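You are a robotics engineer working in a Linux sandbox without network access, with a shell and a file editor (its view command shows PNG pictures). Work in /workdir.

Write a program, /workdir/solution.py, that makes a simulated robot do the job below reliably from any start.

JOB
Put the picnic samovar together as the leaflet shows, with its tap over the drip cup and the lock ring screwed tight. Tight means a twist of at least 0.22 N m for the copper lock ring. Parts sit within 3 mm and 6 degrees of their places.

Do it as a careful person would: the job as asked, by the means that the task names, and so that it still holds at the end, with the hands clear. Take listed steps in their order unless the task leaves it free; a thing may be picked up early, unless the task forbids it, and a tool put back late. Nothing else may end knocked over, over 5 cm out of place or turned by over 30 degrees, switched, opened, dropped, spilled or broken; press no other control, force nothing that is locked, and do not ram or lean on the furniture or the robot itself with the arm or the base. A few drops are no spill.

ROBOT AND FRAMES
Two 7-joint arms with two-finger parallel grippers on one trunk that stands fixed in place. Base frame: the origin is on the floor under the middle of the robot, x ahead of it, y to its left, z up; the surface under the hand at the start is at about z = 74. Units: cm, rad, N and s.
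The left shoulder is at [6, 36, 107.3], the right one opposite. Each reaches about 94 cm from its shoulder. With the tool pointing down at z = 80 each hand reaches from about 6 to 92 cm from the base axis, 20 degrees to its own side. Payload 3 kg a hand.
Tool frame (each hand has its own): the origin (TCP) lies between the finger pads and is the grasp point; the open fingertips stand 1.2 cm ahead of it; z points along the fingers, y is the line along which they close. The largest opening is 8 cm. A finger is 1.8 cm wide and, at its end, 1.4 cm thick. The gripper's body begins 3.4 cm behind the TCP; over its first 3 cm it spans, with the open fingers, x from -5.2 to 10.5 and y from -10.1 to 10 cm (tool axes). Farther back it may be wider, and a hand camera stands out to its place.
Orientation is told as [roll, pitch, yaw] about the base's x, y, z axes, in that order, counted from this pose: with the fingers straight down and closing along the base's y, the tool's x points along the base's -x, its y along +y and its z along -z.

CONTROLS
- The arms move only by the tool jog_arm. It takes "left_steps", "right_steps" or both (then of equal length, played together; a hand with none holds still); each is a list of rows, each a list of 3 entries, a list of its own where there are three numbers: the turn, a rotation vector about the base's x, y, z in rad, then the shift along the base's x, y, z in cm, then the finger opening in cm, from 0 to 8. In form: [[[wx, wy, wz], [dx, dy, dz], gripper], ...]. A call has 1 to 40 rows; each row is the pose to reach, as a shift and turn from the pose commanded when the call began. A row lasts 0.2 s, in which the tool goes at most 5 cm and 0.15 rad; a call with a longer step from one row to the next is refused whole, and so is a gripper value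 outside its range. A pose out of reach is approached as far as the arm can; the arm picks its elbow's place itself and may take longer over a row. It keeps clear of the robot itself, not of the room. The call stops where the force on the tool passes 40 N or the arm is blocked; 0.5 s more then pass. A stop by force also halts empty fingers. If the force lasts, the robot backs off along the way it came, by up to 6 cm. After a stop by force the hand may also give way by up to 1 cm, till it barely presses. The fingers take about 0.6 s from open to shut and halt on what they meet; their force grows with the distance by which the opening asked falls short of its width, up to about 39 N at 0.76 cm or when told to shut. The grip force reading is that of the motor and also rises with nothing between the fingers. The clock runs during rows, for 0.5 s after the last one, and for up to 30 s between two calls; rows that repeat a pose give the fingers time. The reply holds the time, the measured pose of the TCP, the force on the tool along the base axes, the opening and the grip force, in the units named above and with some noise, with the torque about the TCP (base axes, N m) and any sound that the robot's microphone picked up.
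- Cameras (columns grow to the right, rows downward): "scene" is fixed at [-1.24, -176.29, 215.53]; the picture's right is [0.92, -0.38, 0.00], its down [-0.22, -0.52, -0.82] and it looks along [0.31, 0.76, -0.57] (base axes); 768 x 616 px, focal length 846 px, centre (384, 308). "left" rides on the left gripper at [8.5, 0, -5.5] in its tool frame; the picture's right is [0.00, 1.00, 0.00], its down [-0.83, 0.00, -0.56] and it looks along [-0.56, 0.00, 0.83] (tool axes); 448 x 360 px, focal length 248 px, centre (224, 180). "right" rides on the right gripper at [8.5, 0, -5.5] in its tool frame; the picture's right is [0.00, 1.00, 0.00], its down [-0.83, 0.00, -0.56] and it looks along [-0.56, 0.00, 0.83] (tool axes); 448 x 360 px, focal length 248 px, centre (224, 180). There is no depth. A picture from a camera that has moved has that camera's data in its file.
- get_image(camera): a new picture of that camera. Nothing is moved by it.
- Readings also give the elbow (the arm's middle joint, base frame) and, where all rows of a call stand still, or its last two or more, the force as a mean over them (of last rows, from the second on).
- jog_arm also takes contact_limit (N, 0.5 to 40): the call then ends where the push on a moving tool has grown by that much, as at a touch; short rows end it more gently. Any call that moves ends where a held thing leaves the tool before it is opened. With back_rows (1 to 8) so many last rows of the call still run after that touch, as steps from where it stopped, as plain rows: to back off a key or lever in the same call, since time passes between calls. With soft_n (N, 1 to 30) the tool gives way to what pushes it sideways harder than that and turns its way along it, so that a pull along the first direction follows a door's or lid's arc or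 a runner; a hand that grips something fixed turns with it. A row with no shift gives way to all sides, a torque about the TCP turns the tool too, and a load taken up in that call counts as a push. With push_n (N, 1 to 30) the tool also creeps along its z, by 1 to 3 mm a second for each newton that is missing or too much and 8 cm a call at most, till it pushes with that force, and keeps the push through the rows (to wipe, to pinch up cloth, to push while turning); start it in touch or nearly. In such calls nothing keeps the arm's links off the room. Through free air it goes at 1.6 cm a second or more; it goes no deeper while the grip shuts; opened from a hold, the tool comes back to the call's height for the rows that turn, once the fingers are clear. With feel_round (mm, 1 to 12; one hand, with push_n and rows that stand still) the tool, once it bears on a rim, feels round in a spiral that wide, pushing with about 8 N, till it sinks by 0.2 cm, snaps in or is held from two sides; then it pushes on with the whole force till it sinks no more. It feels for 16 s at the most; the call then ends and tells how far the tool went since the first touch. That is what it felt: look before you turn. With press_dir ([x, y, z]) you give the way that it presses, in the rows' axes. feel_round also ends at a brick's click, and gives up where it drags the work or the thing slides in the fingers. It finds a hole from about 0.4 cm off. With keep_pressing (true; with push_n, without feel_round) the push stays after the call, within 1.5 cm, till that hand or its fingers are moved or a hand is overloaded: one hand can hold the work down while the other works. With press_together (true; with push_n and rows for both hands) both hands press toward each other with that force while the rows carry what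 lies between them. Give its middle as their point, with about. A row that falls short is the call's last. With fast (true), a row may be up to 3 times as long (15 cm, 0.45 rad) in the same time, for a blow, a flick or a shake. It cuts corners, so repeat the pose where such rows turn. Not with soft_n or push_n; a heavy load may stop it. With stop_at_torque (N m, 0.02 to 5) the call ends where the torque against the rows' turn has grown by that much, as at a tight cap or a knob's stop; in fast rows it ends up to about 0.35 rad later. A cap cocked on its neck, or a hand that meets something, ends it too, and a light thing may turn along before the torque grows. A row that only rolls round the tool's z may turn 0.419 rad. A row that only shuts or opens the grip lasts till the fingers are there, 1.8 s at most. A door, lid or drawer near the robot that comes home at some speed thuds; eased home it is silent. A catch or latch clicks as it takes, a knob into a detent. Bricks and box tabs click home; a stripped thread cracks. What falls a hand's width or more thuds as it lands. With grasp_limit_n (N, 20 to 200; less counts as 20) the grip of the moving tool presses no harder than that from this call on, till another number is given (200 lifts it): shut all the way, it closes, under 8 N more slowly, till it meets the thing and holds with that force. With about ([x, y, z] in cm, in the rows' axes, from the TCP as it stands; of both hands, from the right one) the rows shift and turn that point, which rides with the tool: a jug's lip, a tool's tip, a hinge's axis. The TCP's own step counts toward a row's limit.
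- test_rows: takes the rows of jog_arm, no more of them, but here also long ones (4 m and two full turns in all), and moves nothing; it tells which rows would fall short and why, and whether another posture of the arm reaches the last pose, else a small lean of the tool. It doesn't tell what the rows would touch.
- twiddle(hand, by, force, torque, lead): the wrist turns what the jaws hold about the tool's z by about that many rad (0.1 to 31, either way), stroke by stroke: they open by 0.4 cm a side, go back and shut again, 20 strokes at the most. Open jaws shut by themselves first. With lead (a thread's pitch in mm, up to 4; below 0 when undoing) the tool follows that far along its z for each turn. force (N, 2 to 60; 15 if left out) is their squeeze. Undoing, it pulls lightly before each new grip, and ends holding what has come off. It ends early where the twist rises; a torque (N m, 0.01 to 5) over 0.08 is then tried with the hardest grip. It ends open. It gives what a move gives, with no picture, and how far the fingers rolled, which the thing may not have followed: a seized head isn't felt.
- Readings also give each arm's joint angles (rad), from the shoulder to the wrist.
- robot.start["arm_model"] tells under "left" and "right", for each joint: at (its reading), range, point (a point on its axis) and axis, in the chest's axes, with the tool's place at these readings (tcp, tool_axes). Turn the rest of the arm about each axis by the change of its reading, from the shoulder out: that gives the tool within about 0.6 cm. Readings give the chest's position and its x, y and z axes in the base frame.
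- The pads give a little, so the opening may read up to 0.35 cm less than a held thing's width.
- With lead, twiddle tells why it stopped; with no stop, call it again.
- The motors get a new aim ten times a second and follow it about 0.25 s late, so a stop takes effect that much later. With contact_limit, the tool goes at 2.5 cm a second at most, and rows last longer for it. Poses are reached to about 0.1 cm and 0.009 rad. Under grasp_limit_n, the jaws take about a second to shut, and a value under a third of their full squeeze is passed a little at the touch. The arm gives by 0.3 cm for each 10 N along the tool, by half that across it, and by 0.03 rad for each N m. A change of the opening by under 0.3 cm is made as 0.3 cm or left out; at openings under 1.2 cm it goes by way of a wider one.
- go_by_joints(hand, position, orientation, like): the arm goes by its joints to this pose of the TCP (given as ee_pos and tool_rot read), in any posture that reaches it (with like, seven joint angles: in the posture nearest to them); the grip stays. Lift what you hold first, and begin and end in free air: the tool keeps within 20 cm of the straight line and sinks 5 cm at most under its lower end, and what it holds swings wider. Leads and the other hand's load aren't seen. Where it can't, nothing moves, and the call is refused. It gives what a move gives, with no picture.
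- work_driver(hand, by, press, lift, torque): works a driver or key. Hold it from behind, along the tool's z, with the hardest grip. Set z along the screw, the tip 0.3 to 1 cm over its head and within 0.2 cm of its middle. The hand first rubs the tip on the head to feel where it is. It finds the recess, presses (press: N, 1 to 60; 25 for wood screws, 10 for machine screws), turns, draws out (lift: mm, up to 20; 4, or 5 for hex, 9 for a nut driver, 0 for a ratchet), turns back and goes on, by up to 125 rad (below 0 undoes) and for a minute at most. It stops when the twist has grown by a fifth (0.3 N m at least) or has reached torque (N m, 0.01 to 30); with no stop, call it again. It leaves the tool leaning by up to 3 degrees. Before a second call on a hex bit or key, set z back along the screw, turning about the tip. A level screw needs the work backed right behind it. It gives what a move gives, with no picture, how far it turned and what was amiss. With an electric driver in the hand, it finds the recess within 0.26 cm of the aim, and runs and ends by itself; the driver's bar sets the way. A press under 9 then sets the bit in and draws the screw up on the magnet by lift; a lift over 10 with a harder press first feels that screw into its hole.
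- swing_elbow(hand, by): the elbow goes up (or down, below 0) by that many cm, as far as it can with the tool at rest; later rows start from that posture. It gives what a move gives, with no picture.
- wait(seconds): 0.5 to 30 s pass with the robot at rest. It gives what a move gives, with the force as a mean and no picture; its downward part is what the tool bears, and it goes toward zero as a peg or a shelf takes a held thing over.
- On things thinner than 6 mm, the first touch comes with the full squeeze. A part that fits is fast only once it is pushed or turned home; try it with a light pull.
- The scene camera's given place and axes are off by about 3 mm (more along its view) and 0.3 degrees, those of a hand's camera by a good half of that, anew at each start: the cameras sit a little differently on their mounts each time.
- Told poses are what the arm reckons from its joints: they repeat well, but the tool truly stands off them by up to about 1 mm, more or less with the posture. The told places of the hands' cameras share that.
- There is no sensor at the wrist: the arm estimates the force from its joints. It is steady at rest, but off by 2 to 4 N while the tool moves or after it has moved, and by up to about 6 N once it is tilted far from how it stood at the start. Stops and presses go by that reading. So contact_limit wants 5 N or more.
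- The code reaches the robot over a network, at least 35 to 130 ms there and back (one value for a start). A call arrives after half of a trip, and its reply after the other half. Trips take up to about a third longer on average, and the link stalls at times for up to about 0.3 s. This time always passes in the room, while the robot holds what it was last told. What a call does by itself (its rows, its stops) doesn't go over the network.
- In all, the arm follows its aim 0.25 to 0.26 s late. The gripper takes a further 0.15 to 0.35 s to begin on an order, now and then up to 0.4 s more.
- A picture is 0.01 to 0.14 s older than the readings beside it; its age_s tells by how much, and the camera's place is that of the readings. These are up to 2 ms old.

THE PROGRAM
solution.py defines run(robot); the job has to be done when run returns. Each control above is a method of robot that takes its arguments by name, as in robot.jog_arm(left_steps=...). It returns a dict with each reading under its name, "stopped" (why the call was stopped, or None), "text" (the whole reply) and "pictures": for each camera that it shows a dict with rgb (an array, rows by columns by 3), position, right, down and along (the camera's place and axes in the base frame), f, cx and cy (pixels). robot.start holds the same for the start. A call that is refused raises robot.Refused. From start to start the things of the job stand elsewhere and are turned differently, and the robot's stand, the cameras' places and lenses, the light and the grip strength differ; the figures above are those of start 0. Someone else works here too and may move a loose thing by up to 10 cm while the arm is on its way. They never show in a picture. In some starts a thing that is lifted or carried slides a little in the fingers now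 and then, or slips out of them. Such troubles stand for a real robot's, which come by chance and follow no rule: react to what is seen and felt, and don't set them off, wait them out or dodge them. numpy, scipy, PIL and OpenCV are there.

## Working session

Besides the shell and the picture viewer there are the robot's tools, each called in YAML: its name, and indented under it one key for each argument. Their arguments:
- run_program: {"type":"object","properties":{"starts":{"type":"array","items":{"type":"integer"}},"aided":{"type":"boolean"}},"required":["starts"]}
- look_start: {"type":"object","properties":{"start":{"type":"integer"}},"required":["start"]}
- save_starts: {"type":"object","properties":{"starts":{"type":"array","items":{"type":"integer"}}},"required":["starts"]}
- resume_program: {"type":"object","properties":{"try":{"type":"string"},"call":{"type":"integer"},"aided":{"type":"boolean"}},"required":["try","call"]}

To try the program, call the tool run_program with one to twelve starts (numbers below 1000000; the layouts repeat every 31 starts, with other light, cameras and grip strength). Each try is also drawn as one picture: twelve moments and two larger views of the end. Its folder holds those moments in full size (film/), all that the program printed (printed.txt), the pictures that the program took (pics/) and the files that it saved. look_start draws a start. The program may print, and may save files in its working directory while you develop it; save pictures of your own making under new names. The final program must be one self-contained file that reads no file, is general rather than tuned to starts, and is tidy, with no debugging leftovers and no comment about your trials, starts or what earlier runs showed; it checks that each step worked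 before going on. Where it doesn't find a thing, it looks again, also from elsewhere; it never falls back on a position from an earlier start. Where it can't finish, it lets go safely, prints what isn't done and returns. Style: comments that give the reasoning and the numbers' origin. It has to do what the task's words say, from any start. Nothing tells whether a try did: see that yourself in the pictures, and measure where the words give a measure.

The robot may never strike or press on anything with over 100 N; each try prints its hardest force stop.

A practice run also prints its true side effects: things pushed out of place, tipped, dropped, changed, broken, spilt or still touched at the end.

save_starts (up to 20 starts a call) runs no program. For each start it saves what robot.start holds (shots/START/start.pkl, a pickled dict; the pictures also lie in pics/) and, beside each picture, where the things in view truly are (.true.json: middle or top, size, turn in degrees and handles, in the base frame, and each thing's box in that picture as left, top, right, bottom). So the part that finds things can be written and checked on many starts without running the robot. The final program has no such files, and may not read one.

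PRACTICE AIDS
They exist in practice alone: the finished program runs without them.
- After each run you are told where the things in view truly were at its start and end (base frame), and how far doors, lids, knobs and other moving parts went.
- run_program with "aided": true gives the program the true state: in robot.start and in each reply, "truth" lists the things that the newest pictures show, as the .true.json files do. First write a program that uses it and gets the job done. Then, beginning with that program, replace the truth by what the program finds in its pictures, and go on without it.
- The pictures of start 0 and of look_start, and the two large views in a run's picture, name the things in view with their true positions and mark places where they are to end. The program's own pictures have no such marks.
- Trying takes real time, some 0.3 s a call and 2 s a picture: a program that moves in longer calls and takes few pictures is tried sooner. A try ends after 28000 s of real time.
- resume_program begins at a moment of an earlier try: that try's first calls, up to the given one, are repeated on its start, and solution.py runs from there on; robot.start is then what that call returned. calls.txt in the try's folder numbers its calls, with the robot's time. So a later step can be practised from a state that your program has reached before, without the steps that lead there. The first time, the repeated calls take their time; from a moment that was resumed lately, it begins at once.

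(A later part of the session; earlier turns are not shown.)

```bash
cd /workdir && sed -n 1,250p src/f_table.py
```

```text
# ---------------------------------------------------------------- the table

LEANS = (0, -0.1, -0.2, -0.3, -0.45, -0.6, 0.15)  # rad; leaning ahead adds about 3 cm of reach for each 0.2
TABLE, TRAY_FLOOR = 74.0, 0.6  # the top's height as the task gives it; a tray's floor above that
SWINGS = np.arange(-6, 6) * np.pi / 6
LEEWAY = 1.1    # cm that the fingers open beyond a toppled part's width; it is seen to about 0.2 cm
TOPPLED = 0.15  # rad of tilt from which a part no longer suits its usual grasp

# grasp: the tool's pose against the part. back: the way in which it comes from, for each cm of height.
# opening, width: of the fingers, round the part and on it. goal: the pose that the part is to get.
# usual: whether it is the grasp given in PARTS; in any other the part may turn between the pads.
Plan = collections.namedtuple("Plan", "cost arm grasp back opening width goal usual", defaults=[None] * 7)
NO_PLAN = Plan(np.inf)


def skin_of(things, spacing):
    return np.concatenate([carry(pose, shape.skin(spacing)[0]) for shape, pose in things])


def distances(points, things):
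    """How far each point is from the things, told up to 3 cm."""
    least = np.full(len(points), 3.0)
    for shape, pose in things:
        near = np.linalg.norm(points - carry(pose, shape.middle), axis=1) < shape.radius + 3
        if near.any():
            least[near] = np.minimum(least[near], shape.distance(carry(inverse(pose), points[near])))
    return least


def clearance(points, things):
    return distances(points, things).min()


def overhung(movers, things, margin=0.0):
    """Whether the things, grown by a margin, keep the movers from going straight up."""
    points = np.concatenate([np.zeros((0, 3))] + [carry(pose, shape.skin()[0] + margin * shape.skin()[1])
                                                  for shape, pose in things if shape is not TRAY])
    for shape, pose in movers:
        back, middle = inverse(pose), carry(pose, shape.middle)
        near = points[np.linalg.norm((points - middle)[:, :2], axis=1) < shape.radius]
        if shape.hides(carry(back, near), carry(back, middle - 1e4 * UP)).any():  # as seen from far below
            return True
    return False


def lowest(things):
    return skin_of(things, 0.4)[:, 2].min()


def headroom(name, pose, tool):
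    """How far the tool rises from a grasp till its fingertips, 1.2 cm ahead, are over the part."""
    return skin_of([(SHAPES[name], pose)], 0.4)[:, 2].max() - tool[2, 3] + 1.2


def hovering(name, pose, tool, back):
    """The tool's pose 5 cm before it gets round a part."""
    return shifted(tool, back * headroom(name, pose, tool) + 5 * unit(back))


def bears(lower, upper):
    return upper is not None and (upper == lower or bears(lower, PARTS[upper].on))


class Table:
    """What stands on the table, as last seen."""

    def __init__(self):
        self.trays, self.stands = [], []
        self.poses = {}   # of the parts that no hand holds
        self.traces = {}  # the poses in which parts were last known before they went missing
        self.seated = []  # the parts of the samovar so far

    def things(self, *without):
        return ([(TRAY, pose) for pose in self.trays] + [(STAND, pose) for pose in self.stands]
                + [(SHAPES[name], pose) for name, pose in self.poses.items() if name not in without])

    def due(self):
        """The part that comes next."""
        return next((name for name in PARTS if name not in self.seated), None)

    def begun(self):
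        """The parts whose turn has come: the one before them in the leaflet is seated."""
        return [name for before, name in itertools.pairwise(PARTS) if before in self.seated]

    def obstacles(self, held=None):
        """The things to keep clear of. A part that has gone missing may have dropped into its seat, or onto it."""
        return self.things() + [(SHAPES[name], self.seat(name) @ frame(at)) for name in self.begun()
                                if name not in (held, *self.poses) for at in (0, PARTS[name].entry + UP)]

    def screens(self):
        """The things that may hide a fallen part."""
        return [(FOOT_BODY if shape is SHAPES["foot"] else shape, pose) for shape, pose in self.things()]

    def loose(self):
        return [name for name in self.poses if name not in self.seated]

    def toppled(self, name):
        return bool(tilt_of(self.poses[name]) > TOPPLED)

    def imagine(self, without=(), **poses):
        """A copy of the table with some parts gone or elsewhere."""
        table = copy.copy(self)
        table.poses = {name: pose for name, pose in {**self.poses, **poses}.items() if name not in without}
        return table

    def on_tray(self, points, inset=0.0):
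        inside = [(np.abs(carry(inverse(pose), points)[:, :2]) < TRAY_HALF - inset).all(1) for pose in self.trays]
        return np.any([np.zeros(len(points), bool), *inside], 0)

    def is_spot(self, pose):
        """Whether a pose is one on a tray."""
        return self.on_tray(pose[None, :3, 3])[0]

    def level(self, points):
        """The height of the ground at the points."""
        return TABLE + TRAY_FLOOR * self.on_tray(points)

    def span(self, axis=0):
        """From where to where along x or y the top is known to be free: as far as the trays show, and 2 cm more."""
        ends = [carry(pose, (*(TRAY_HALF * corner), 0))[axis] for pose in self.trays
                for corner in itertools.product((-1, 1), repeat=2)]
        return min(ends) - 2, max(ends) + 2

    def bounds(self):
        """The corners of the ground that is searched: within reach, and not so far out that it takes in the floor."""
        if not self.trays:
            return np.array([(48, -66), (92, 66)])
        return np.array([(self.span()[0] - 3, self.span(1)[0] - 10), (92, self.span(1)[1] + 10)])

    def ground(self, step):
        """A grid of places on the ground."""
        grid = np.stack(np.meshgrid(*(np.arange(*ends, step) for ends in self.bounds().T), [0.0]), -1).reshape(-1, 3)
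        grid[:, 2] = self.level(grid)
        return grid

    def grounded(self, name, pose):
        """The pose, raised or lowered till the part bears on the ground."""
        points = skin_of([(SHAPES[name], pose)], 0.5)
        return shifted(pose, UP * (self.level(points) - points[:, 2]).max())

    def settled(self, name, pose):
        """A pose that was seen, made exact where the part stands or lies on the ground within the error of sight."""
        if name == "ring" and pose[2, 2] < 0:  # it is the same either way up
            pose = pose @ frame(2 * SHAPES[name].middle, turn([np.pi, 0, 0]))
        exact = self.grounded(name, upright(*pose[:3, 3], heading_of(pose)) if tilt_of(pose) < 0.07 else pose)
        return exact if abs(exact[2, 3] - pose[2, 3]) < 0.25 else pose

    def possible(self, name, pose, things=None):
        """Whether a part can lie so: on the ground, and neither in it nor in another part by more than a touch."""
        parts = [thing for thing in things or self.things(name) if thing[0] not in (TRAY, STAND)]
        points = skin_of([(SHAPES[name], pose)], 0.5)
        middle = points[:, :2].mean(0)
        return (np.abs(middle - np.clip(middle, *self.bounds())).max() < 3 and points[:, 2].min() > TABLE - 0.45
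                and (distances(points, parts) < 0.05).mean() <= 0.04)

    def relief(self, held):
        """A function that tells, for points, the height of the highest thing within 2 cm.

        Sight from afar is good to 1 cm, and the arm cuts corners by as much. A part that is missing
        may be anywhere, and all but the tank are under 7 cm high."""
        origin, cell = np.array([0, -100]), 0.5
        heights = np.full((260, 400), TABLE + 7 * bool(set(PARTS) - {*self.poses, held}), np.float32)

        def cells(points):
            return tuple(np.clip((points[:, :2] - origin) / cell, 0, np.array(heights.shape) - 1).astype(int).T)

        for thing in self.obstacles(held):
            points = skin_of([thing], 0.5)
            np.maximum.at(heights, cells(points), points[:, 2])
        heights = cv2.dilate(heights, cv2.getStructuringElement(cv2.MORPH_ELLIPSE, (9, 9)))
        return lambda points: heights[cells(points)]

    def seat(self, name):
        """Where a part belongs. The tank may sit a little askew on the foot; what it bears goes by the two's mean."""
        part, heading = PARTS[name], heading_of(self.poses["foot"])
        if part.on != "foot":
            heading += wrap(heading_of(self.poses["tank"]) - heading) / 2
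        return upright(*carry(self.poses[part.on], part.seat), heading)

    def off_seat(self, name):
        """A part's pose against its seat, less those turns that change nothing."""
        off, alike = inverse(self.seat(name)) @ self.poses[name], PARTS[name].alike
        spin = heading_of(off) if SHAPES[name].round else alike[np.abs(wrap(heading_of(off) - alike)).argmin()]
        return off @ upright(0, 0, 0, -spin)

    def in_seat(self, name):
        """The task allows 0.3 cm and 6 degrees; a part that has gone into its seat has less than half that play."""
        off = self.off_seat(name)
        return np.linalg.norm(off[:3, 3]) < 0.35 and tilt_of(off) < 0.07

    def reopen(self, name):
        """Counts a part's step as open again. It is taken to be in its seat till a close look tells otherwise."""
        if name in self.seated:
            self.seated.remove(name)
            self.poses[name] = upright(*self.seat(name)[:3, 3], heading_of(self.poses[name]))

    def samovar(self):
        """The parts put together so far as one shape, in the foot's frame."""
        back = inverse(self.poses["foot"])
        return Shape.joined([(SHAPES[name], back @ self.poses[name]) for name in self.seated])

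    def set(self, name, pose):
        """Notes a part's pose. In the samovar all parts shift with it, and those that it bears turn with it."""
        if name in self.seated:
            old = self.poses[name]
            for other in self.seated:
                self.poses[other] = (pose @ inverse(old) @ self.poses[other] if bears(name, other)
                                     else shifted(self.poses[other], pose[:3, 3] - old[:3, 3]))
        self.poses[name] = pose

    # ------------------------------------------------------------ ways and grasps

    def route(self, arm, goal, opening):
        """A way for the hand over all things. A load is kept low, and goes round other parts where that is lower."""
        line, relief = arm.line(arm.pose, goal), self.relief(arm.held)
        shares, slope = np.linspace(0, 1, len(line)), 1.5 if arm.held else 0.3
        across = unit(np.cross(UP, (goal - arm.pose)[:3, 3]))
        # Heights are known to 0.3 cm; the palm's and the forearm's own sizes less well.
        tips = carry(inverse(arm.pose), skin_of(arm.things()[1:] + fingers(arm.pose, opening), 1.0))
        palm, margin = PALM.skin(1.0)[0], 1.2 if arm.held else 2.5
        if arm.held == "tank" and tilt_of(arm.pose @ arm.grip) > 0.5:
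            margin += 3  # its 5.5 N swing it down between the pads, by some 0.3 rad on a lever of 10 cm

        def need(pose):
            groups = (carry(pose, tips), margin), (np.r_[carry(pose, palm), arm.forearm(pose)], 2.5)
            return pose[2, 3] + max((relief(points) - points[:, 2]).max() + gap for points, gap in groups)

        ways = []
        for bow in (0, 4, -4, 8, -8, 12, -12)[:7 if arm.held and len(line) > 12 else 1]:
            way = [shifted(pose, across * bow * np.sin(np.pi * share)) for pose, share in zip(line, shares)]
            for _ in range(2):  # drawing a pose within reach may bring it over other things
                needs = np.array([need(pose) for pose in way])
                needs[[0, -1]] = np.maximum(needs[[0, -1]], [arm.pose[2, 3], goal[2, 3]])
                heights = (needs - slope * len(way) * np.abs(shares[:, None] - shares)).max(1)
                way = [arm.within_reach(at_height(pose, z)) for pose, z in zip(way, heights)]
            ahead = np.array([pose[0, 3] for pose in way])
            # Near the top's edge a part that slips would end on the floor.
            risk = np.maximum(self.span()[0] + 8 - ahead, ahead + 10 - self.span()[1]).clip(0).mean() if arm.held else 0
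            ways.append((heights.mean() + 0.06 * abs(bow) + risk, way))
        return min(ways, key=lambda entry: entry[0])[1]

    def way_out(self, arm):
        """The least level shift after which a hand that has just raised its load can go straight up."""
        others = self.things(arm.held)
        points = skin_of(arm.things(), 0.5)
        for length, angle in [(0, 0), *itertools.product(np.arange(1, 9), SWINGS)]:
            slide = length * np.array([np.cos(angle), np.sin(angle), 0])
            if (not overhung([(shape, shifted(pose, slide)) for shape, pose in arm.things()], others, 0.4)
                    and all(clearance(points + slide * (k + 1) / length, others) > 0 for k in range(length))):
                return slide
```

```bash
cd /workdir && sed -n 250,490p src/f_table.py; cat src/e_arm.py
```

```text
                return slide
        return np.zeros(3)

    def awkwardness(self, arm, tool, opening, things, rise):
        """How ill the pose suits the arm, which has to rise that far from it; infinite where it can't be taken."""
        twist = arm.sign * (arm.angles(tool)[0] - arm.bearing(tool))
        spare = min(arm.spare(tool), arm.spare(shifted(tool, UP * rise)))
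        if not arm.TWIST[0] < twist < arm.TWIST[1] or spare < 0.4:
            return np.inf
        tips = skin_of(fingers(tool, opening), 0.4)
        body = np.r_[skin_of([(PALM, tool)], 0.8), arm.forearm(tool)]
        # The fingers have to pass close by; the rest of the hand is less well known, and kept farther off.
        gaps = np.array([clearance(tips, things), clearance(body, things), body[:, 2].min() - TABLE])
        if (gaps < [0.0, 0.35, 1.0]).any() or rise and overhung([(PALM, tool), *fingers(tool, opening)], things):
            return np.inf
        beyond = body[body[:, 2] < TABLE + 25, 0].max(initial=0) - self.span()[1]  # the leaflet stands there
        return (3 * (np.maximum([1.0, 2.0, 2.0] - gaps, 0) ** 2).sum() + 0.3 * max(0, 3 - spare) ** 2
                + 0.4 * twist ** 2 + 0.2 * max(0, beyond) ** 2)

    def plan(self, name, goal, arms, tries=6):
        """The least awkward way to move a part to the goal; with no goal, to set it upright on a tray."""
        if goal is not None and not self.toppled(name):
            for cramped in (False, True):
                if (plan := self.standing_plan(name, goal, arms, cramped)).arm:
                    return plan
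            if not self.is_spot(goal):  # a seat wants the usual grasp; a tray takes any
                return NO_PLAN
        plans = itertools.islice(self.toppled_plans(name, goal, arms), tries)
        return min(plans, key=lambda plan: plan.cost, default=NO_PLAN)

    def standing_plan(self, name, goal, arms, cramped=False):
        """Where it is cramped, the fingers open less and take the drawer higher up, over a tray's rim."""
        part, pose, others = PARTS[name], self.poses[name], self.things(name)
        stops = [goal] if part.entry[2] else [goal, goal @ frame(part.entry)]
        opening, best = min(part.opening, part.width + 0.9) if cramped else part.opening, NO_PLAN
        for lean, cant, arm in itertools.product(LEANS, part.cants, arms):
            toll = 4 * abs(lean) + 12 * lean ** 2
            if toll > best.cost:
                continue
            # A lean lowers a corner of the 1.8 cm wide fingertips; the grasp rises by as much.
            rise = 0.9 * abs(np.sin(lean)) - 1.2 * (1 - np.cos(lean)) + 0.6 * (cramped and name == "drawer")
            grasps = [upright(*(part.hold + UP * rise), yaw) @ frame(axes=turn([cant, 0, 0])) @ tool_at(0, 0, lean)
                      for yaw in part.closing]
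            picks = [self.awkwardness(arm, pose @ grasp, opening, self.things(), 3) for grasp in grasps]
            if toll + min(picks) >= best.cost:
                continue
            puts = [sum(self.awkwardness(arm, stop @ grasp, opening, others, part.entry[2] + 3) for stop in stops)
                    for grasp in grasps]
            for (i, one), (j, two) in itertools.product(enumerate(part.closing), repeat=2):
                cost = toll + picks[i] + puts[j]
                if cost < best.cost and np.abs(wrap(two - one - part.alike)).min() < 1e-6:
                    end = goal @ upright(0, 0, 0, two - one)
                    best = Plan(cost, arm, grasps[i], UP, opening, part.width, end, usual=True)
        return best

    def raised(self, name, tool, width):
        """Grasps for a pinch at the TCP: the hand rises till its fingertips are free, the part still on the pads."""
        tips = np.concatenate([skin_of(fingers(tool, min(width + more, 8)), 0.4) for more in (0.4, LEEWAY)])
        tips = tips[carry(inverse(tool), tips)[:, 2] > -0.6]
        rises = max(0, (self.level(tips) + 0.05 - tips[:, 2]).max()) + np.arange(8) * 0.2
        rises = rises[(rises * abs(tool[2, 0]) < 0.75) & (rises * abs(tool[2, 2]) < 1.05 - 0.2 * (name != "key"))]
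        gaps = distances((tips + UP * rises[:, None, None]).reshape(-1, 3), self.things()).reshape(-1, len(tips))
        return [inverse(self.poses[name]) @ shifted(tool, UP * rise) for rise in rises[gaps.min(1) > 0]]

    def waist_grasps(self, name):
        """Firm grasps of a toppled part from above, with the closing line about level: (grasp, width)."""
        pose, pitches = self.poses[name], np.arange(-24, 24) * np.pi / 24
        level = np.arctan2(pose[2, 1], pose[2, 0]) + ANY
        for (point, width, face, cant), flip in itertools.product(WAISTS[name], HALF):
            # Flat faces turn to the pads by themselves, so the closing line may be a little off them to be level.
            yaws = level[:12] if face is None else [level[np.abs(wrap(level - face)).argmin()]]
            for yaw, pitch in itertools.product(yaws, pitches):
                waist = pose @ upright(0, 0, 0, yaw) @ frame(point, turn([cant, 0, 0])) @ tool_at(0, flip, pitch)
                if abs(waist[2, 1]) < 0.35 and lean_of(waist) < 1.05:
                    yield from ((grasp, width) for grasp in self.raised(name, waist, width)[:4:3])

    def rough_grasps(self, name):
        """Pinches round a part's middle, ends or lugs at any yaw, in which it may turn: (cost, grasp, width)."""
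        points = skin_of([(SHAPES[name], self.poses[name])], 0.3)
        order = np.argsort(points @ np.linalg.svd(points - points.mean(0), full_matrices=False)[2][0])
        ends = [(10, points[end].mean(0)) for end in np.array_split(order, 4)[::3]]
        ends += [(10, lug) for lug in carry(self.poses[name], TANK_LUGS) if name == "tank"]
        for (cost, point), yaw, lean in itertools.product([(0, points.mean(0)), *ends], ANY,
                                                          (0, -0.3, 0.3, -0.6, 0.6, -0.8, -1.0)):
            tool = tool_at(point, yaw, lean)
            x, y, z = carry(inverse(tool), points).T
            between = y[(np.abs(x) < 0.9) & (np.abs(z) < 1.2)]
            if len(between) and 0.9 < (width := np.ptp(between)) < 7.3:
                tool = tool @ frame((0, between.min() + width / 2, 0))
                yield from ((cost, grasp, width) for grasp in self.raised(name, tool, width)[:1])

    def toppled_ways(self, name, goal):
        """Grasps of a toppled part, and the pose that it is to get: (cost, grasp, width, pose).

        To set it upright, the hand leans one way at the pick and the other way after. It can swing by about
        1.5 rad, and a part that needs more is let go as near upright as can be."""
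        pose = self.poses[name]
        if goal is not None and self.is_spot(goal):
            yield from ((10 + cost, grasp, width, goal) for cost, grasp, width in self.rough_grasps(name))
        for grasp, width in self.waist_grasps(name):
            if goal is not None:
                if (lean := lean_of(goal @ grasp)) < 1.4:
                    yield 4 * lean ** 2, grasp, width, goal
                continue
            for lean in (np.arctan2(grasp[2, 0], -grasp[2, 2]), -0.3, -0.45, -0.6, -0.8, 0.7, 0.85, 1.0, 1.15):
                tool = tool_at(0, heading_of(pose @ grasp @ tool_at(0)), lean)
                end = tool @ inverse(grasp)
                floor = lowest([(SHAPES[name], end), *fingers(tool, width)])
                if (abs(lean) < 1.4 and tilt_of(end) < max(0.1, tilt_of(pose) - 0.9)
                        and lowest([(PALM, tool)]) > floor + 0.6):
                    yield 20 * tilt_of(end) + 4 * lean ** 2, grasp, width, shifted(end, -UP * floor)

    def toppled_plans(self, name, goal, arms):
        """Those ways of moving a toppled part that the arms can go, the ones with less lean first."""
        pose = self.poses[name]
        ways = sorted(((toll + 4 * lean_of(pose @ grasp) ** 2, grasp, width, end)
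                       for toll, grasp, width, end in self.toppled_ways(name, goal)), key=lambda way: way[0])
        for (toll, grasp, width, end), arm in itertools.product(ways, arms):
            tool, opening = pose @ grasp, min(width + LEEWAY, 8)
            cost, back = toll + self.awkwardness(arm, tool, opening, self.things(), 0), tool[:3, 2] / tool[2, 2]
            if cost == np.inf or arm.spare(shifted(tool, UP * 2)) < 0.4:
                continue
            over = arm.within_reach(hovering(name, pose, tool, back))
            approach = [(tool + share * (over - tool), share == 1) for share in (0.2, 0.4, 0.6, 1)]
            if any(self.awkwardness(arm, at, opening, self.things(), top) == np.inf for at, top in approach):
                continue
            if not arm.can_follow(over, tool):
                continue
            spins = PARTS[name].alike if tilt_of(end) < TOPPLED else ONE
            ends = self.spots(name, end, SWINGS) if goal is None else [end @ upright(0, 0, 0, spin) for spin in spins]
            rated = ((self.awkwardness(arm, end @ grasp, opening, self.things(name), 5), end) for end in ends)
            for put, end in itertools.islice((entry for entry in rated if entry[0] < 30), 3):
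                if arm.can_follow(over, tool, *(shifted(p, UP * 5) for p in (tool, end @ grasp)), end @ grasp):
                    yield Plan(cost + put, arm, grasp, back, opening, width, end, usual=False)
                    break

    def spots(self, name, pose, swings=ONE):
        """Poses on the trays with room for the fingers round a part, those first that ask the least way and turn.

        pose: how it is to lie, on a ground at z = 0. swings: the turns that it may be given."""
        shape, others = SHAPES[name], [thing for thing in self.things(name) if thing[0] is not TRAY]
        grid = [(x, y, TRAY_FLOOR) for x in np.arange(-10, 11, 2.5) for y in np.arange(-9, 10, 3)]
        places = np.concatenate([carry(tray, grid) for tray in self.trays])
        options = itertools.product(places[distances(places + UP, others) >= 3], swings)
        pose = shifted(pose, carry(pose, shape.middle) * [-1, -1, 0])
        room = 0.9 if name == "tank" else 1.8  # which is taken by its chimney, over its own middle
        for place, swing in sorted(options, key=lambda option: np.linalg.norm(option[0] - self.poses[name][:3, 3])
                                   + 5 * abs(option[1])):
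            spot = upright(*place, swing) @ pose
            points = skin_of([(shape, spot)], 0.7)
            if (self.on_tray(points[points[:, 2] < TABLE + 2.5], 1.5).all() and clearance(points, others) > room
                    and not overhung([(shape, spot)], others, room)):
                yield spot

    def as_it_lies(self, name):
        """A part's pose, on a ground at z = 0."""
        return shifted(self.poses[name], -UP * lowest([(SHAPES[name], self.poses[name])]))

    def aside(self, name, goal, arms):
        """The part to move first, and a spot for it, so that the hands can get at this one: itself or another."""
        handy = []
        spots = list(itertools.islice(self.spots(name, self.as_it_lies(name), SWINGS), 600 * (name != "foot")))
        if self.toppled(name) or name != "key":  # which would hardly keep standing on its plug
            for spot in (spots[k] for k in thinned(len(spots), 80)):
                if len(handy) < 8 and self.imagine(**{name: spot}).plan(name, goal, arms, tries=1).arm:
                    if self.plan(name, spot, arms).arm:
                        return name, spot
                    handy.append(spot)
        for aim in (goal, *handy[::3]):
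            for move in self.clearings(name, aim, arms):
                return move
        # Failing that it is moved anyhow, upright if that can be done: it may well come to lie better.
        for spot in [None] * self.toppled(name) + [spots[k] for k in thinned(len(spots), 12)]:
            if self.plan(name, spot, arms).arm:
                return name, spot
        raise Mishap(f"neither hand can take the {name} where it lies")

    def clearings(self, name, goal, arms):
        """Other parts that keep this one from going to the goal, each with a spot where it would not."""
        # The key needs its stand; of the others, the large ones are left standing where that will do.
        gone = {other for other in self.loose() if other not in (name, "key") and not self.toppled(other)}
        if not self.imagine(gone).plan(name, goal, arms).arm:
            return
        for other in sorted(gone, key=lambda other: -SHAPES[other].radius):
            if self.imagine(gone - {other}).plan(name, goal, arms).arm:
                gone.remove(other)
        for other in sorted(gone, key=lambda other: SHAPES[other].radius):
            swings = ONE if SHAPES[other].round else SWINGS
            for spot in itertools.islice(self.spots(other, self.as_it_lies(other), swings), 60):
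                if (self.plan(other, spot, arms).arm
                        and self.imagine(gone - {other}, **{other: spot}).plan(name, goal, arms).arm):
                    yield other, spot

    def plan_twist(self, arms):
        """The least awkward way to turn the ring: its cost, the arm that turns, the arm that holds the
        tank, and that one's pose against the tank, from the side at the handle nearest to it."""
        plans, over_ring = [], tool_at(self.poses["ring"][:3, 3] + PARTS["ring"].hold)
        for (turner, holder), lean in itertools.product((arms, arms[::-1]), (-1.1, -1.0, -0.9)):
            grasp = tool_at(np.multiply(HANDLE, (1, holder.sign, 1)), -holder.sign * np.pi / 2, lean)
            cost = sum(self.awkwardness(holder, self.poses["tank"] @ grasp @ frame((0, 0, -back)), 8,
                                        self.things("tank"), 0) for back in (0, 6))
            # The turning hand has to point straight down, so it can't lean for more reach.
            spare = turner.spare(over_ring)
            cost += 5 * (lean + 1.1) + (2 * max(0, 2 - spare) ** 2 if spare > 0.3 else np.inf)
            plans.append((cost, turner, holder, grasp))
        return min(plans, key=lambda plan: plan[0])

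    def rehearse(self, site, arms):
        """How awkward the steps with little choice of grasp would be with the foot at that site."""
        mock_up, cost = self.imagine(foot=site), 0
        for name in ("cup", "drawer", "grate", "tank", "key", "lid", "ring"):
            if name in ("drawer", "key") and name in self.loose() and not self.toppled(name):
                cost += mock_up.standing_plan(name, mock_up.seat(name), arms).cost
            mock_up.poses[name] = mock_up.seat(name)
        return cost + mock_up.plan_twist(arms)[0]

    def site(self, arms):
        """Where the foot is to stand: near where it is, with room for the hands and in reach of both."""
        foot, others = self.poses["foot"], self.things("foot", *self.seated)
        drawer = frame(np.add(PARTS["drawer"].seat, PARTS["drawer"].entry))
        room = skin_of([(SHAPES["foot"], np.eye(4)), (SHAPES["drawer"], drawer)], 0.7)
        front, sites = min(self.span()[0], carry(foot, room)[:, 0].min()), []
        for dx, dy, swing in itertools.product(*[np.arange(-12, 13) * 1.5] * 2, np.arange(-4, 5) * 0.12):
            site = upright(foot[0, 3] + dx, foot[1, 3] + dy, TABLE, heading_of(foot) + swing)
            spare = min(arm.spare(tool_at(site[:3, 3] + 22 * UP)) for arm in arms)
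            cost = 0.5 * np.hypot(dx, dy) + 4 * abs(swing) + 5 * bool(dx or dy or swing)
            sites.append((cost + max(0, 1 - spare) ** 2 + 15 * max(0, abs(heading_of(site)) - 0.25), site))
        rehearsed = []
        for cost, site in sorted(sites, key=lambda entry: entry[0]):
            points = carry(site, room)
            if points[:, 0].min() >= front - 1e-6 and clearance(points, others) > 1.3:
                rehearsed.append((cost + self.rehearse(site, arms), site))
                if sum(entry[0] < np.inf for entry in rehearsed) == 20 or len(rehearsed) == 300:
                    break
        cost, site = min(rehearsed, key=lambda entry: entry[0], default=(np.inf, None))
        if cost == np.inf:
            raise Mishap("there is no free place for the foot")
        return site


# ---------------------------------------------------------------- the arms

class Mishap(Exception):
    """A step went wrong in a way that a fresh look and another try may mend."""


class Arm:
    """One arm: its readings, its reach, and its moves along lines."""
    # From the arm's model: the wrist lies 20.7 cm behind the TCP and 8.8 cm beside the tool's axis,
    # and at most 71.9 cm from the shoulder. The last joint's range is -3.65 to 2.08 rad; TWIST keeps inside it.
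    WRIST_BACK, WRIST_ASIDE, STRETCH, TWIST = 20.7, 8.8, 71.9, (-3.3, 1.85)

    def __init__(self, robot, side, traces):
        self.robot, self.side, self.sign = robot, side, 1 if side == "left" else -1
        chest = frame(robot.start["chest position"], np.transpose(robot.start["chest axes"]))
        self.shoulder = carry(chest, robot.start["arm_model"][side]["point"][0])
        self.held, self.grip = None, None  # the part in the fingers, and its pose in the tool's frame
        self.source = None    # the part's pose and the tool's when it was taken, and the opening round it
        self.traces = traces  # where the pose is noted in which a part slips
        self.mounts = []      # measures of the camera's mount
        self.read(robot.start)
        self.opening = min(self.width, 8.0)

    def read(self, reply):
        roll, pitch, yaw = reply[self.side + "_tool_rot"]
        self.pose = tool_at(reply[self.side + "_ee_pos"], yaw, pitch, roll)
        self.width, self.torque = reply[self.side + "_width"], reply[self.side + "_torque"]
        # Steep leans swing the elbow sideways, and it stays there; the shoulder then soon meets a stop.
        self.swivelled = abs(reply[self.side + "_joint angles"][2]) > 0.7
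        return reply

    def look(self):
        """A view through this hand's camera. The first ones with open fingers also tell its true mount."""
        picture = self.robot.get_image(camera=self.side)["pictures"][self.side]
        if len(self.mounts) < 5 and self.width > 7.5 and not self.held:
            self.mounts.append(mount_error(View(picture, self.pose, self.width)))
        return View(picture, self.pose, self.width, np.median(self.mounts or [np.zeros(3)], 0))

    def bearing(self, pose):
        return np.arctan2(*(pose[:3, 3] - self.shoulder)[1::-1])

    def angles(self, pose):
        """Yaw, pitch and roll of a pose, the yaw taken within the last joint's range."""
        roll, pitch, yaw = Rotation.from_matrix(pose[:3, :3] @ TOOL_DOWN).as_euler("xyz")
        near = self.bearing(pose) + self.sign * np.mean(self.TWIST)
        return np.array([near + wrap(yaw - near), pitch, roll])

    def line(self, one, two, spacing=1.0):
        """Poses from one to the other, that many cm apart; 12 cm count for a rad, about the hand's own size."""
        start, swing, way = self.angles(one), self.angles(two) - self.angles(one), (two - one)[:3, 3]
        count = int(max(np.linalg.norm(way[:2]), 12 * np.abs(swing).max()) / spacing) + 2
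        return [tool_at(one[:3, 3] + share * way, *(start + share * swing)) for share in np.linspace(0, 1, count)]

    def rows(self, poses):
        """Rows count from the measured pose, so each call also takes out the last one's error."""
        return {self.side + "_steps": [[turn_vector(pose[:3, :3] @ self.pose[:3, :3].T).tolist(),
                                        (pose[:3, 3] - self.pose[:3, 3]).tolist(), float(self.opening)]
                                       for pose in poses]}

    def can_follow(self, *poses):
        """Whether the joints allow a way through the poses; with a steeply leaning tool, reach alone doesn't tell."""
        way = [pose for one, two in zip((self.pose, *poses), poses) for pose in self.line(one, two, 10)[1:]]
        return "fall short" not in self.robot.test_rows(**self.rows(way))["text"]

    def wrist(self, pose):
        behind = pose[:3, 3] - self.WRIST_BACK * pose[:3, 2]
        home = self.shoulder - behind
        return behind + self.WRIST_ASIDE * unit(home - (home @ pose[:3, 2]) * pose[:3, 2])

    def spare(self, pose):
        """How many cm farther the arm could stretch at this pose."""
        return self.STRETCH - np.linalg.norm(self.wrist(pose) - self.shoulder)

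    def within_reach(self, pose):
        """The pose, drawn level toward the shoulder as far as need be."""
        while (lack := 0.7 - self.spare(pose)) > 0:
            pose = shifted(pose, (lack + 0.05) * unit((self.shoulder - pose[:3, 3]) * [1, 1, 0]))
        return pose

    def forearm(self, pose):
        """Points along the underside of the wrist and forearm, which are about 14 cm thick."""
        wrist = self.wrist(pose)
        along = unit((self.shoulder - wrist) * [1, 1, 0])
        round_it = [7 * (np.sin(a) * np.cross(UP, along) - np.cos(a) * UP) for a in np.linspace(-1.6, 1.6, 11)]
        return np.array([wrist + back * along + out for back in range(-4, 24, 2) for out in round_it])

    def move(self, *poses, opening=None, step=4.0, rest=1, **options):
        """Goes through the poses at step cm a row; tells whether a touch under contact_limit ended it."""
        self.opening = self.opening if opening is None else opening
        poses = [self.pose, *poses]
        legs = [(b[:3, 3] - a[:3, 3], turn_vector(b[:3, :3] @ a[:3, :3].T)) for a, b in zip(poses, poses[1:])]
        # 0.03 rad of turn count as a cm, which keeps the fastest rows within their limit of 0.15 rad.
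        ends = np.cumsum([0] + [max(np.linalg.norm(way), np.linalg.norm(swing) / 0.03, 1e-6) for way, swing in legs])
        path = []
        for done in np.linspace(0, ends[-1], int(ends[-1] / step) + 2)[1:]:
            k = np.searchsorted(ends, done) - 1
            share = (done - ends[k]) / (ends[k + 1] - ends[k])
            path.append(frame(poses[k][:3, 3] + share * legs[k][0], turn(share * legs[k][1]) @ poses[k][:3, :3]))
        path += [poses[-1]] * rest
        for first in range(0, len(path), 40):
            stopped = self.read(self.robot.jog_arm(**self.rows(path[first:first + 40]), **options))["stopped"]
            if self.held and (self.width < 0.15 or "left the tool" in (stopped or "")):
                lost, self.held = self.held, None
                self.traces[lost] = self.pose @ self.grip
                raise Mishap(f"the {lost} slipped out of the fingers")
            if stopped and options:
                return True
            missed = np.linalg.norm(self.pose[:3, 3] - path[first:first + 40][-1][:3, 3])
            if stopped or (missed > 1.0 and "push_n" not in options):
                raise Mishap(f"the {self.side} arm was held up: {stopped or 'out of reach'}")
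        return False

    def feel(self, pose, limit=6.0):
        """Creeps to the pose; tells whether it met something first. 6 N is just above the reading's drift."""
        return self.move(pose, step=0.25 if self.held else 0.5, contact_limit=limit)

    def fingers_to(self, opening):
        self.move(self.pose, opening=opening, rest=2)

    def unswivel(self):
        """Brings the elbow back over the line from the shoulder to the hand, which points down in free air."""
        with contextlib.suppress(self.robot.Refused):
            self.read(self.robot.go_by_joints(hand=self.side, position=self.pose[:3, 3].tolist(),
                                              orientation=[0, 0, 0], like=[0, -0.4, 0, 2.55, 0, 1.0, 0]))

    def things(self):
        """The hand and what it holds, as (shape, pose)."""
        load = [(SHAPES[self.held], self.pose @ self.grip)] if self.held else []
        return [(PALM, self.pose), *fingers(self.pose, self.width), *load]
```

```bash
cd /workdir && ls runs/067_start132 runs/067_start132/film | head -40; ls runs/067_start132/pics | wc -l; cat runs/067_start132/printed.txt; wc -l runs/067_start132/calls.txt; sed -n 1,200p runs/067_start132/calls.txt | cut -c1-110 | head -130; cat dev/build.sh
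```

```text
runs/067_start132:
calls.txt
film
film.png
pics
printed.txt
solution.py

runs/067_start132/film:
00_0s.png
01_45s.png
02_67s.png
03_117s.png
04_143s.png
05_180s.png
06_222s.png
07_310s.png
08_401s.png
09_516s.png
10_660s.png
11_739s.png
138
the foot is not where it was; trying again
the drawer sits off its seat; trying again
there is no free place for the foot; trying again
there is no free place for the foot; trying again
there is no free place for the foot; trying again
there is no free place for the foot; trying again
there is no free place for the foot; trying again
there is no free place for the foot; trying again
Not done: placing the cup, placing the drawer, placing the grate, placing the tank, placing the key, placing the lid, placing the ring, tightening the lock ring, placing the crown, placing the pot, placing the cover (there is no free place for the foot)
272 runs/067_start132/calls.txt
1 1.9 s jog_arm
2 3.0 s jog_arm
3 3.1 s get_image
4 4.9 s jog_arm
5 6.0 s jog_arm
6 6.1 s get_image
7 8.3 s jog_arm
8 9.4 s jog_arm
9 11.7 s jog_arm
10 12.7 s jog_arm
11 12.8 s get_image
12 45.0 s jog_arm
13 47.2 s jog_arm
14 47.4 s get_image
15 50.3 s jog_arm
16 51.4 s jog_arm
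17 54.7 s jog_arm
18 55.7 s jog_arm
19 57.4 s jog_arm
20 58.6 s jog_arm
21 58.8 s get_image
22 61.0 s jog_arm
23 62.0 s jog_arm
24 62.2 s get_image
25 65.2 s jog_arm
26 66.9 s jog_arm
27 69.4 s jog_arm
28 70.5 s jog_arm
29 70.6 s get_image
30 102.8 s jog_arm
31 104.9 s jog_arm
32 105.0 s get_image
33 107.9 s jog_arm
34 108.0 s get_image
35 110.0 s jog_arm
36 110.2 s get_image
37 112.5 s jog_arm
38 113.8 s jog_arm
39 117.1 s jog_arm
40 118.3 s jog_arm
41 120.9 s jog_arm
42 122.5 s jog_arm
43 124.1 s jog_arm
44 125.6 s jog_arm
45 128.1 s jog_arm
46 129.1 s jog_arm
47 129.2 s get_image
48 133.8 s jog_arm
49 135.4 s jog_arm
50 135.5 s get_image
51 138.5 s jog_arm
52 138.7 s get_image
53 140.6 s jog_arm
54 140.8 s get_image
55 142.9 s jog_arm
56 144.1 s jog_arm
57 145.5 s jog_arm
58 149.1 s jog_arm
59 150.2 s jog_arm
60 150.3 s get_image
61 152.1 s jog_arm
62 152.3 s get_image
63 153.9 s jog_arm
64 155.6 s jog_arm
65 157.2 s jog_arm
66 158.9 s jog_arm
67 159.0 s get_image
68 161.1 s jog_arm
69 163.7 s jog_arm
70 164.8 s jog_arm
71 168.1 s jog_arm
72 170.5 s jog_arm
73 170.7 s get_image
74 173.5 s jog_arm
75 173.6 s get_image
76 175.6 s jog_arm
77 175.7 s get_image
78 177.8 s jog_arm
79 179.1 s jog_arm
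80 180.3 s jog_arm
81 183.3 s jog_arm
82 184.5 s jog_arm
83 184.7 s get_image
84 186.5 s jog_arm
85 186.6 s get_image
86 188.6 s jog_arm
87 193.3 s jog_arm
88 196.5 s jog_arm
89 199.3 s jog_arm
90 200.3 s jog_arm
91 200.4 s get_image
92 202.3 s jog_arm
93 209.0 s jog_arm
94 210.4 s jog_arm
95 214.9 s jog_arm
96 216.5 s jog_arm
97 218.2 s jog_arm
98 218.3 s get_image
99 219.7 s jog_arm
100 221.9 s jog_arm
101 225.2 s jog_arm
102 226.3 s jog_arm
103 226.4 s get_image
104 229.5 s jog_arm
105 231.3 s jog_arm
106 231.4 s get_image
107 233.9 s jog_arm
108 235.7 s jog_arm
109 238.0 s jog_arm
110 239.0 s jog_arm
111 239.2 s get_image
112 251.6 s jog_arm
113 253.7 s jog_arm
114 253.8 s get_image
115 256.5 s jog_arm
116 257.5 s jog_arm
117 257.7 s get_image
118 260.4 s jog_arm
119 261.4 s jog_arm
120 261.6 s get_image
121 293.8 s jog_arm
122 294.8 s jog_arm
123 298.7 s jog_arm
124 300.5 s jog_arm
125 303.0 s jog_arm
126 304.8 s jog_arm
127 304.9 s get_image
128 307.8 s jog_arm
129 309.6 s jog_arm
130 309.8 s get_image
#!/bin/bash
cd /workdir; cat src/*.py > dev/core.py
if [ "$1" = final ]; then cp dev/core.py solution.py; else cat dev/core.py dev/tail.py > solution.py; fi
python3 -m pyflakes dev/core.py 2>/dev/null; python3 -c "import ast;ast.parse(open('solution.py').read())"
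```

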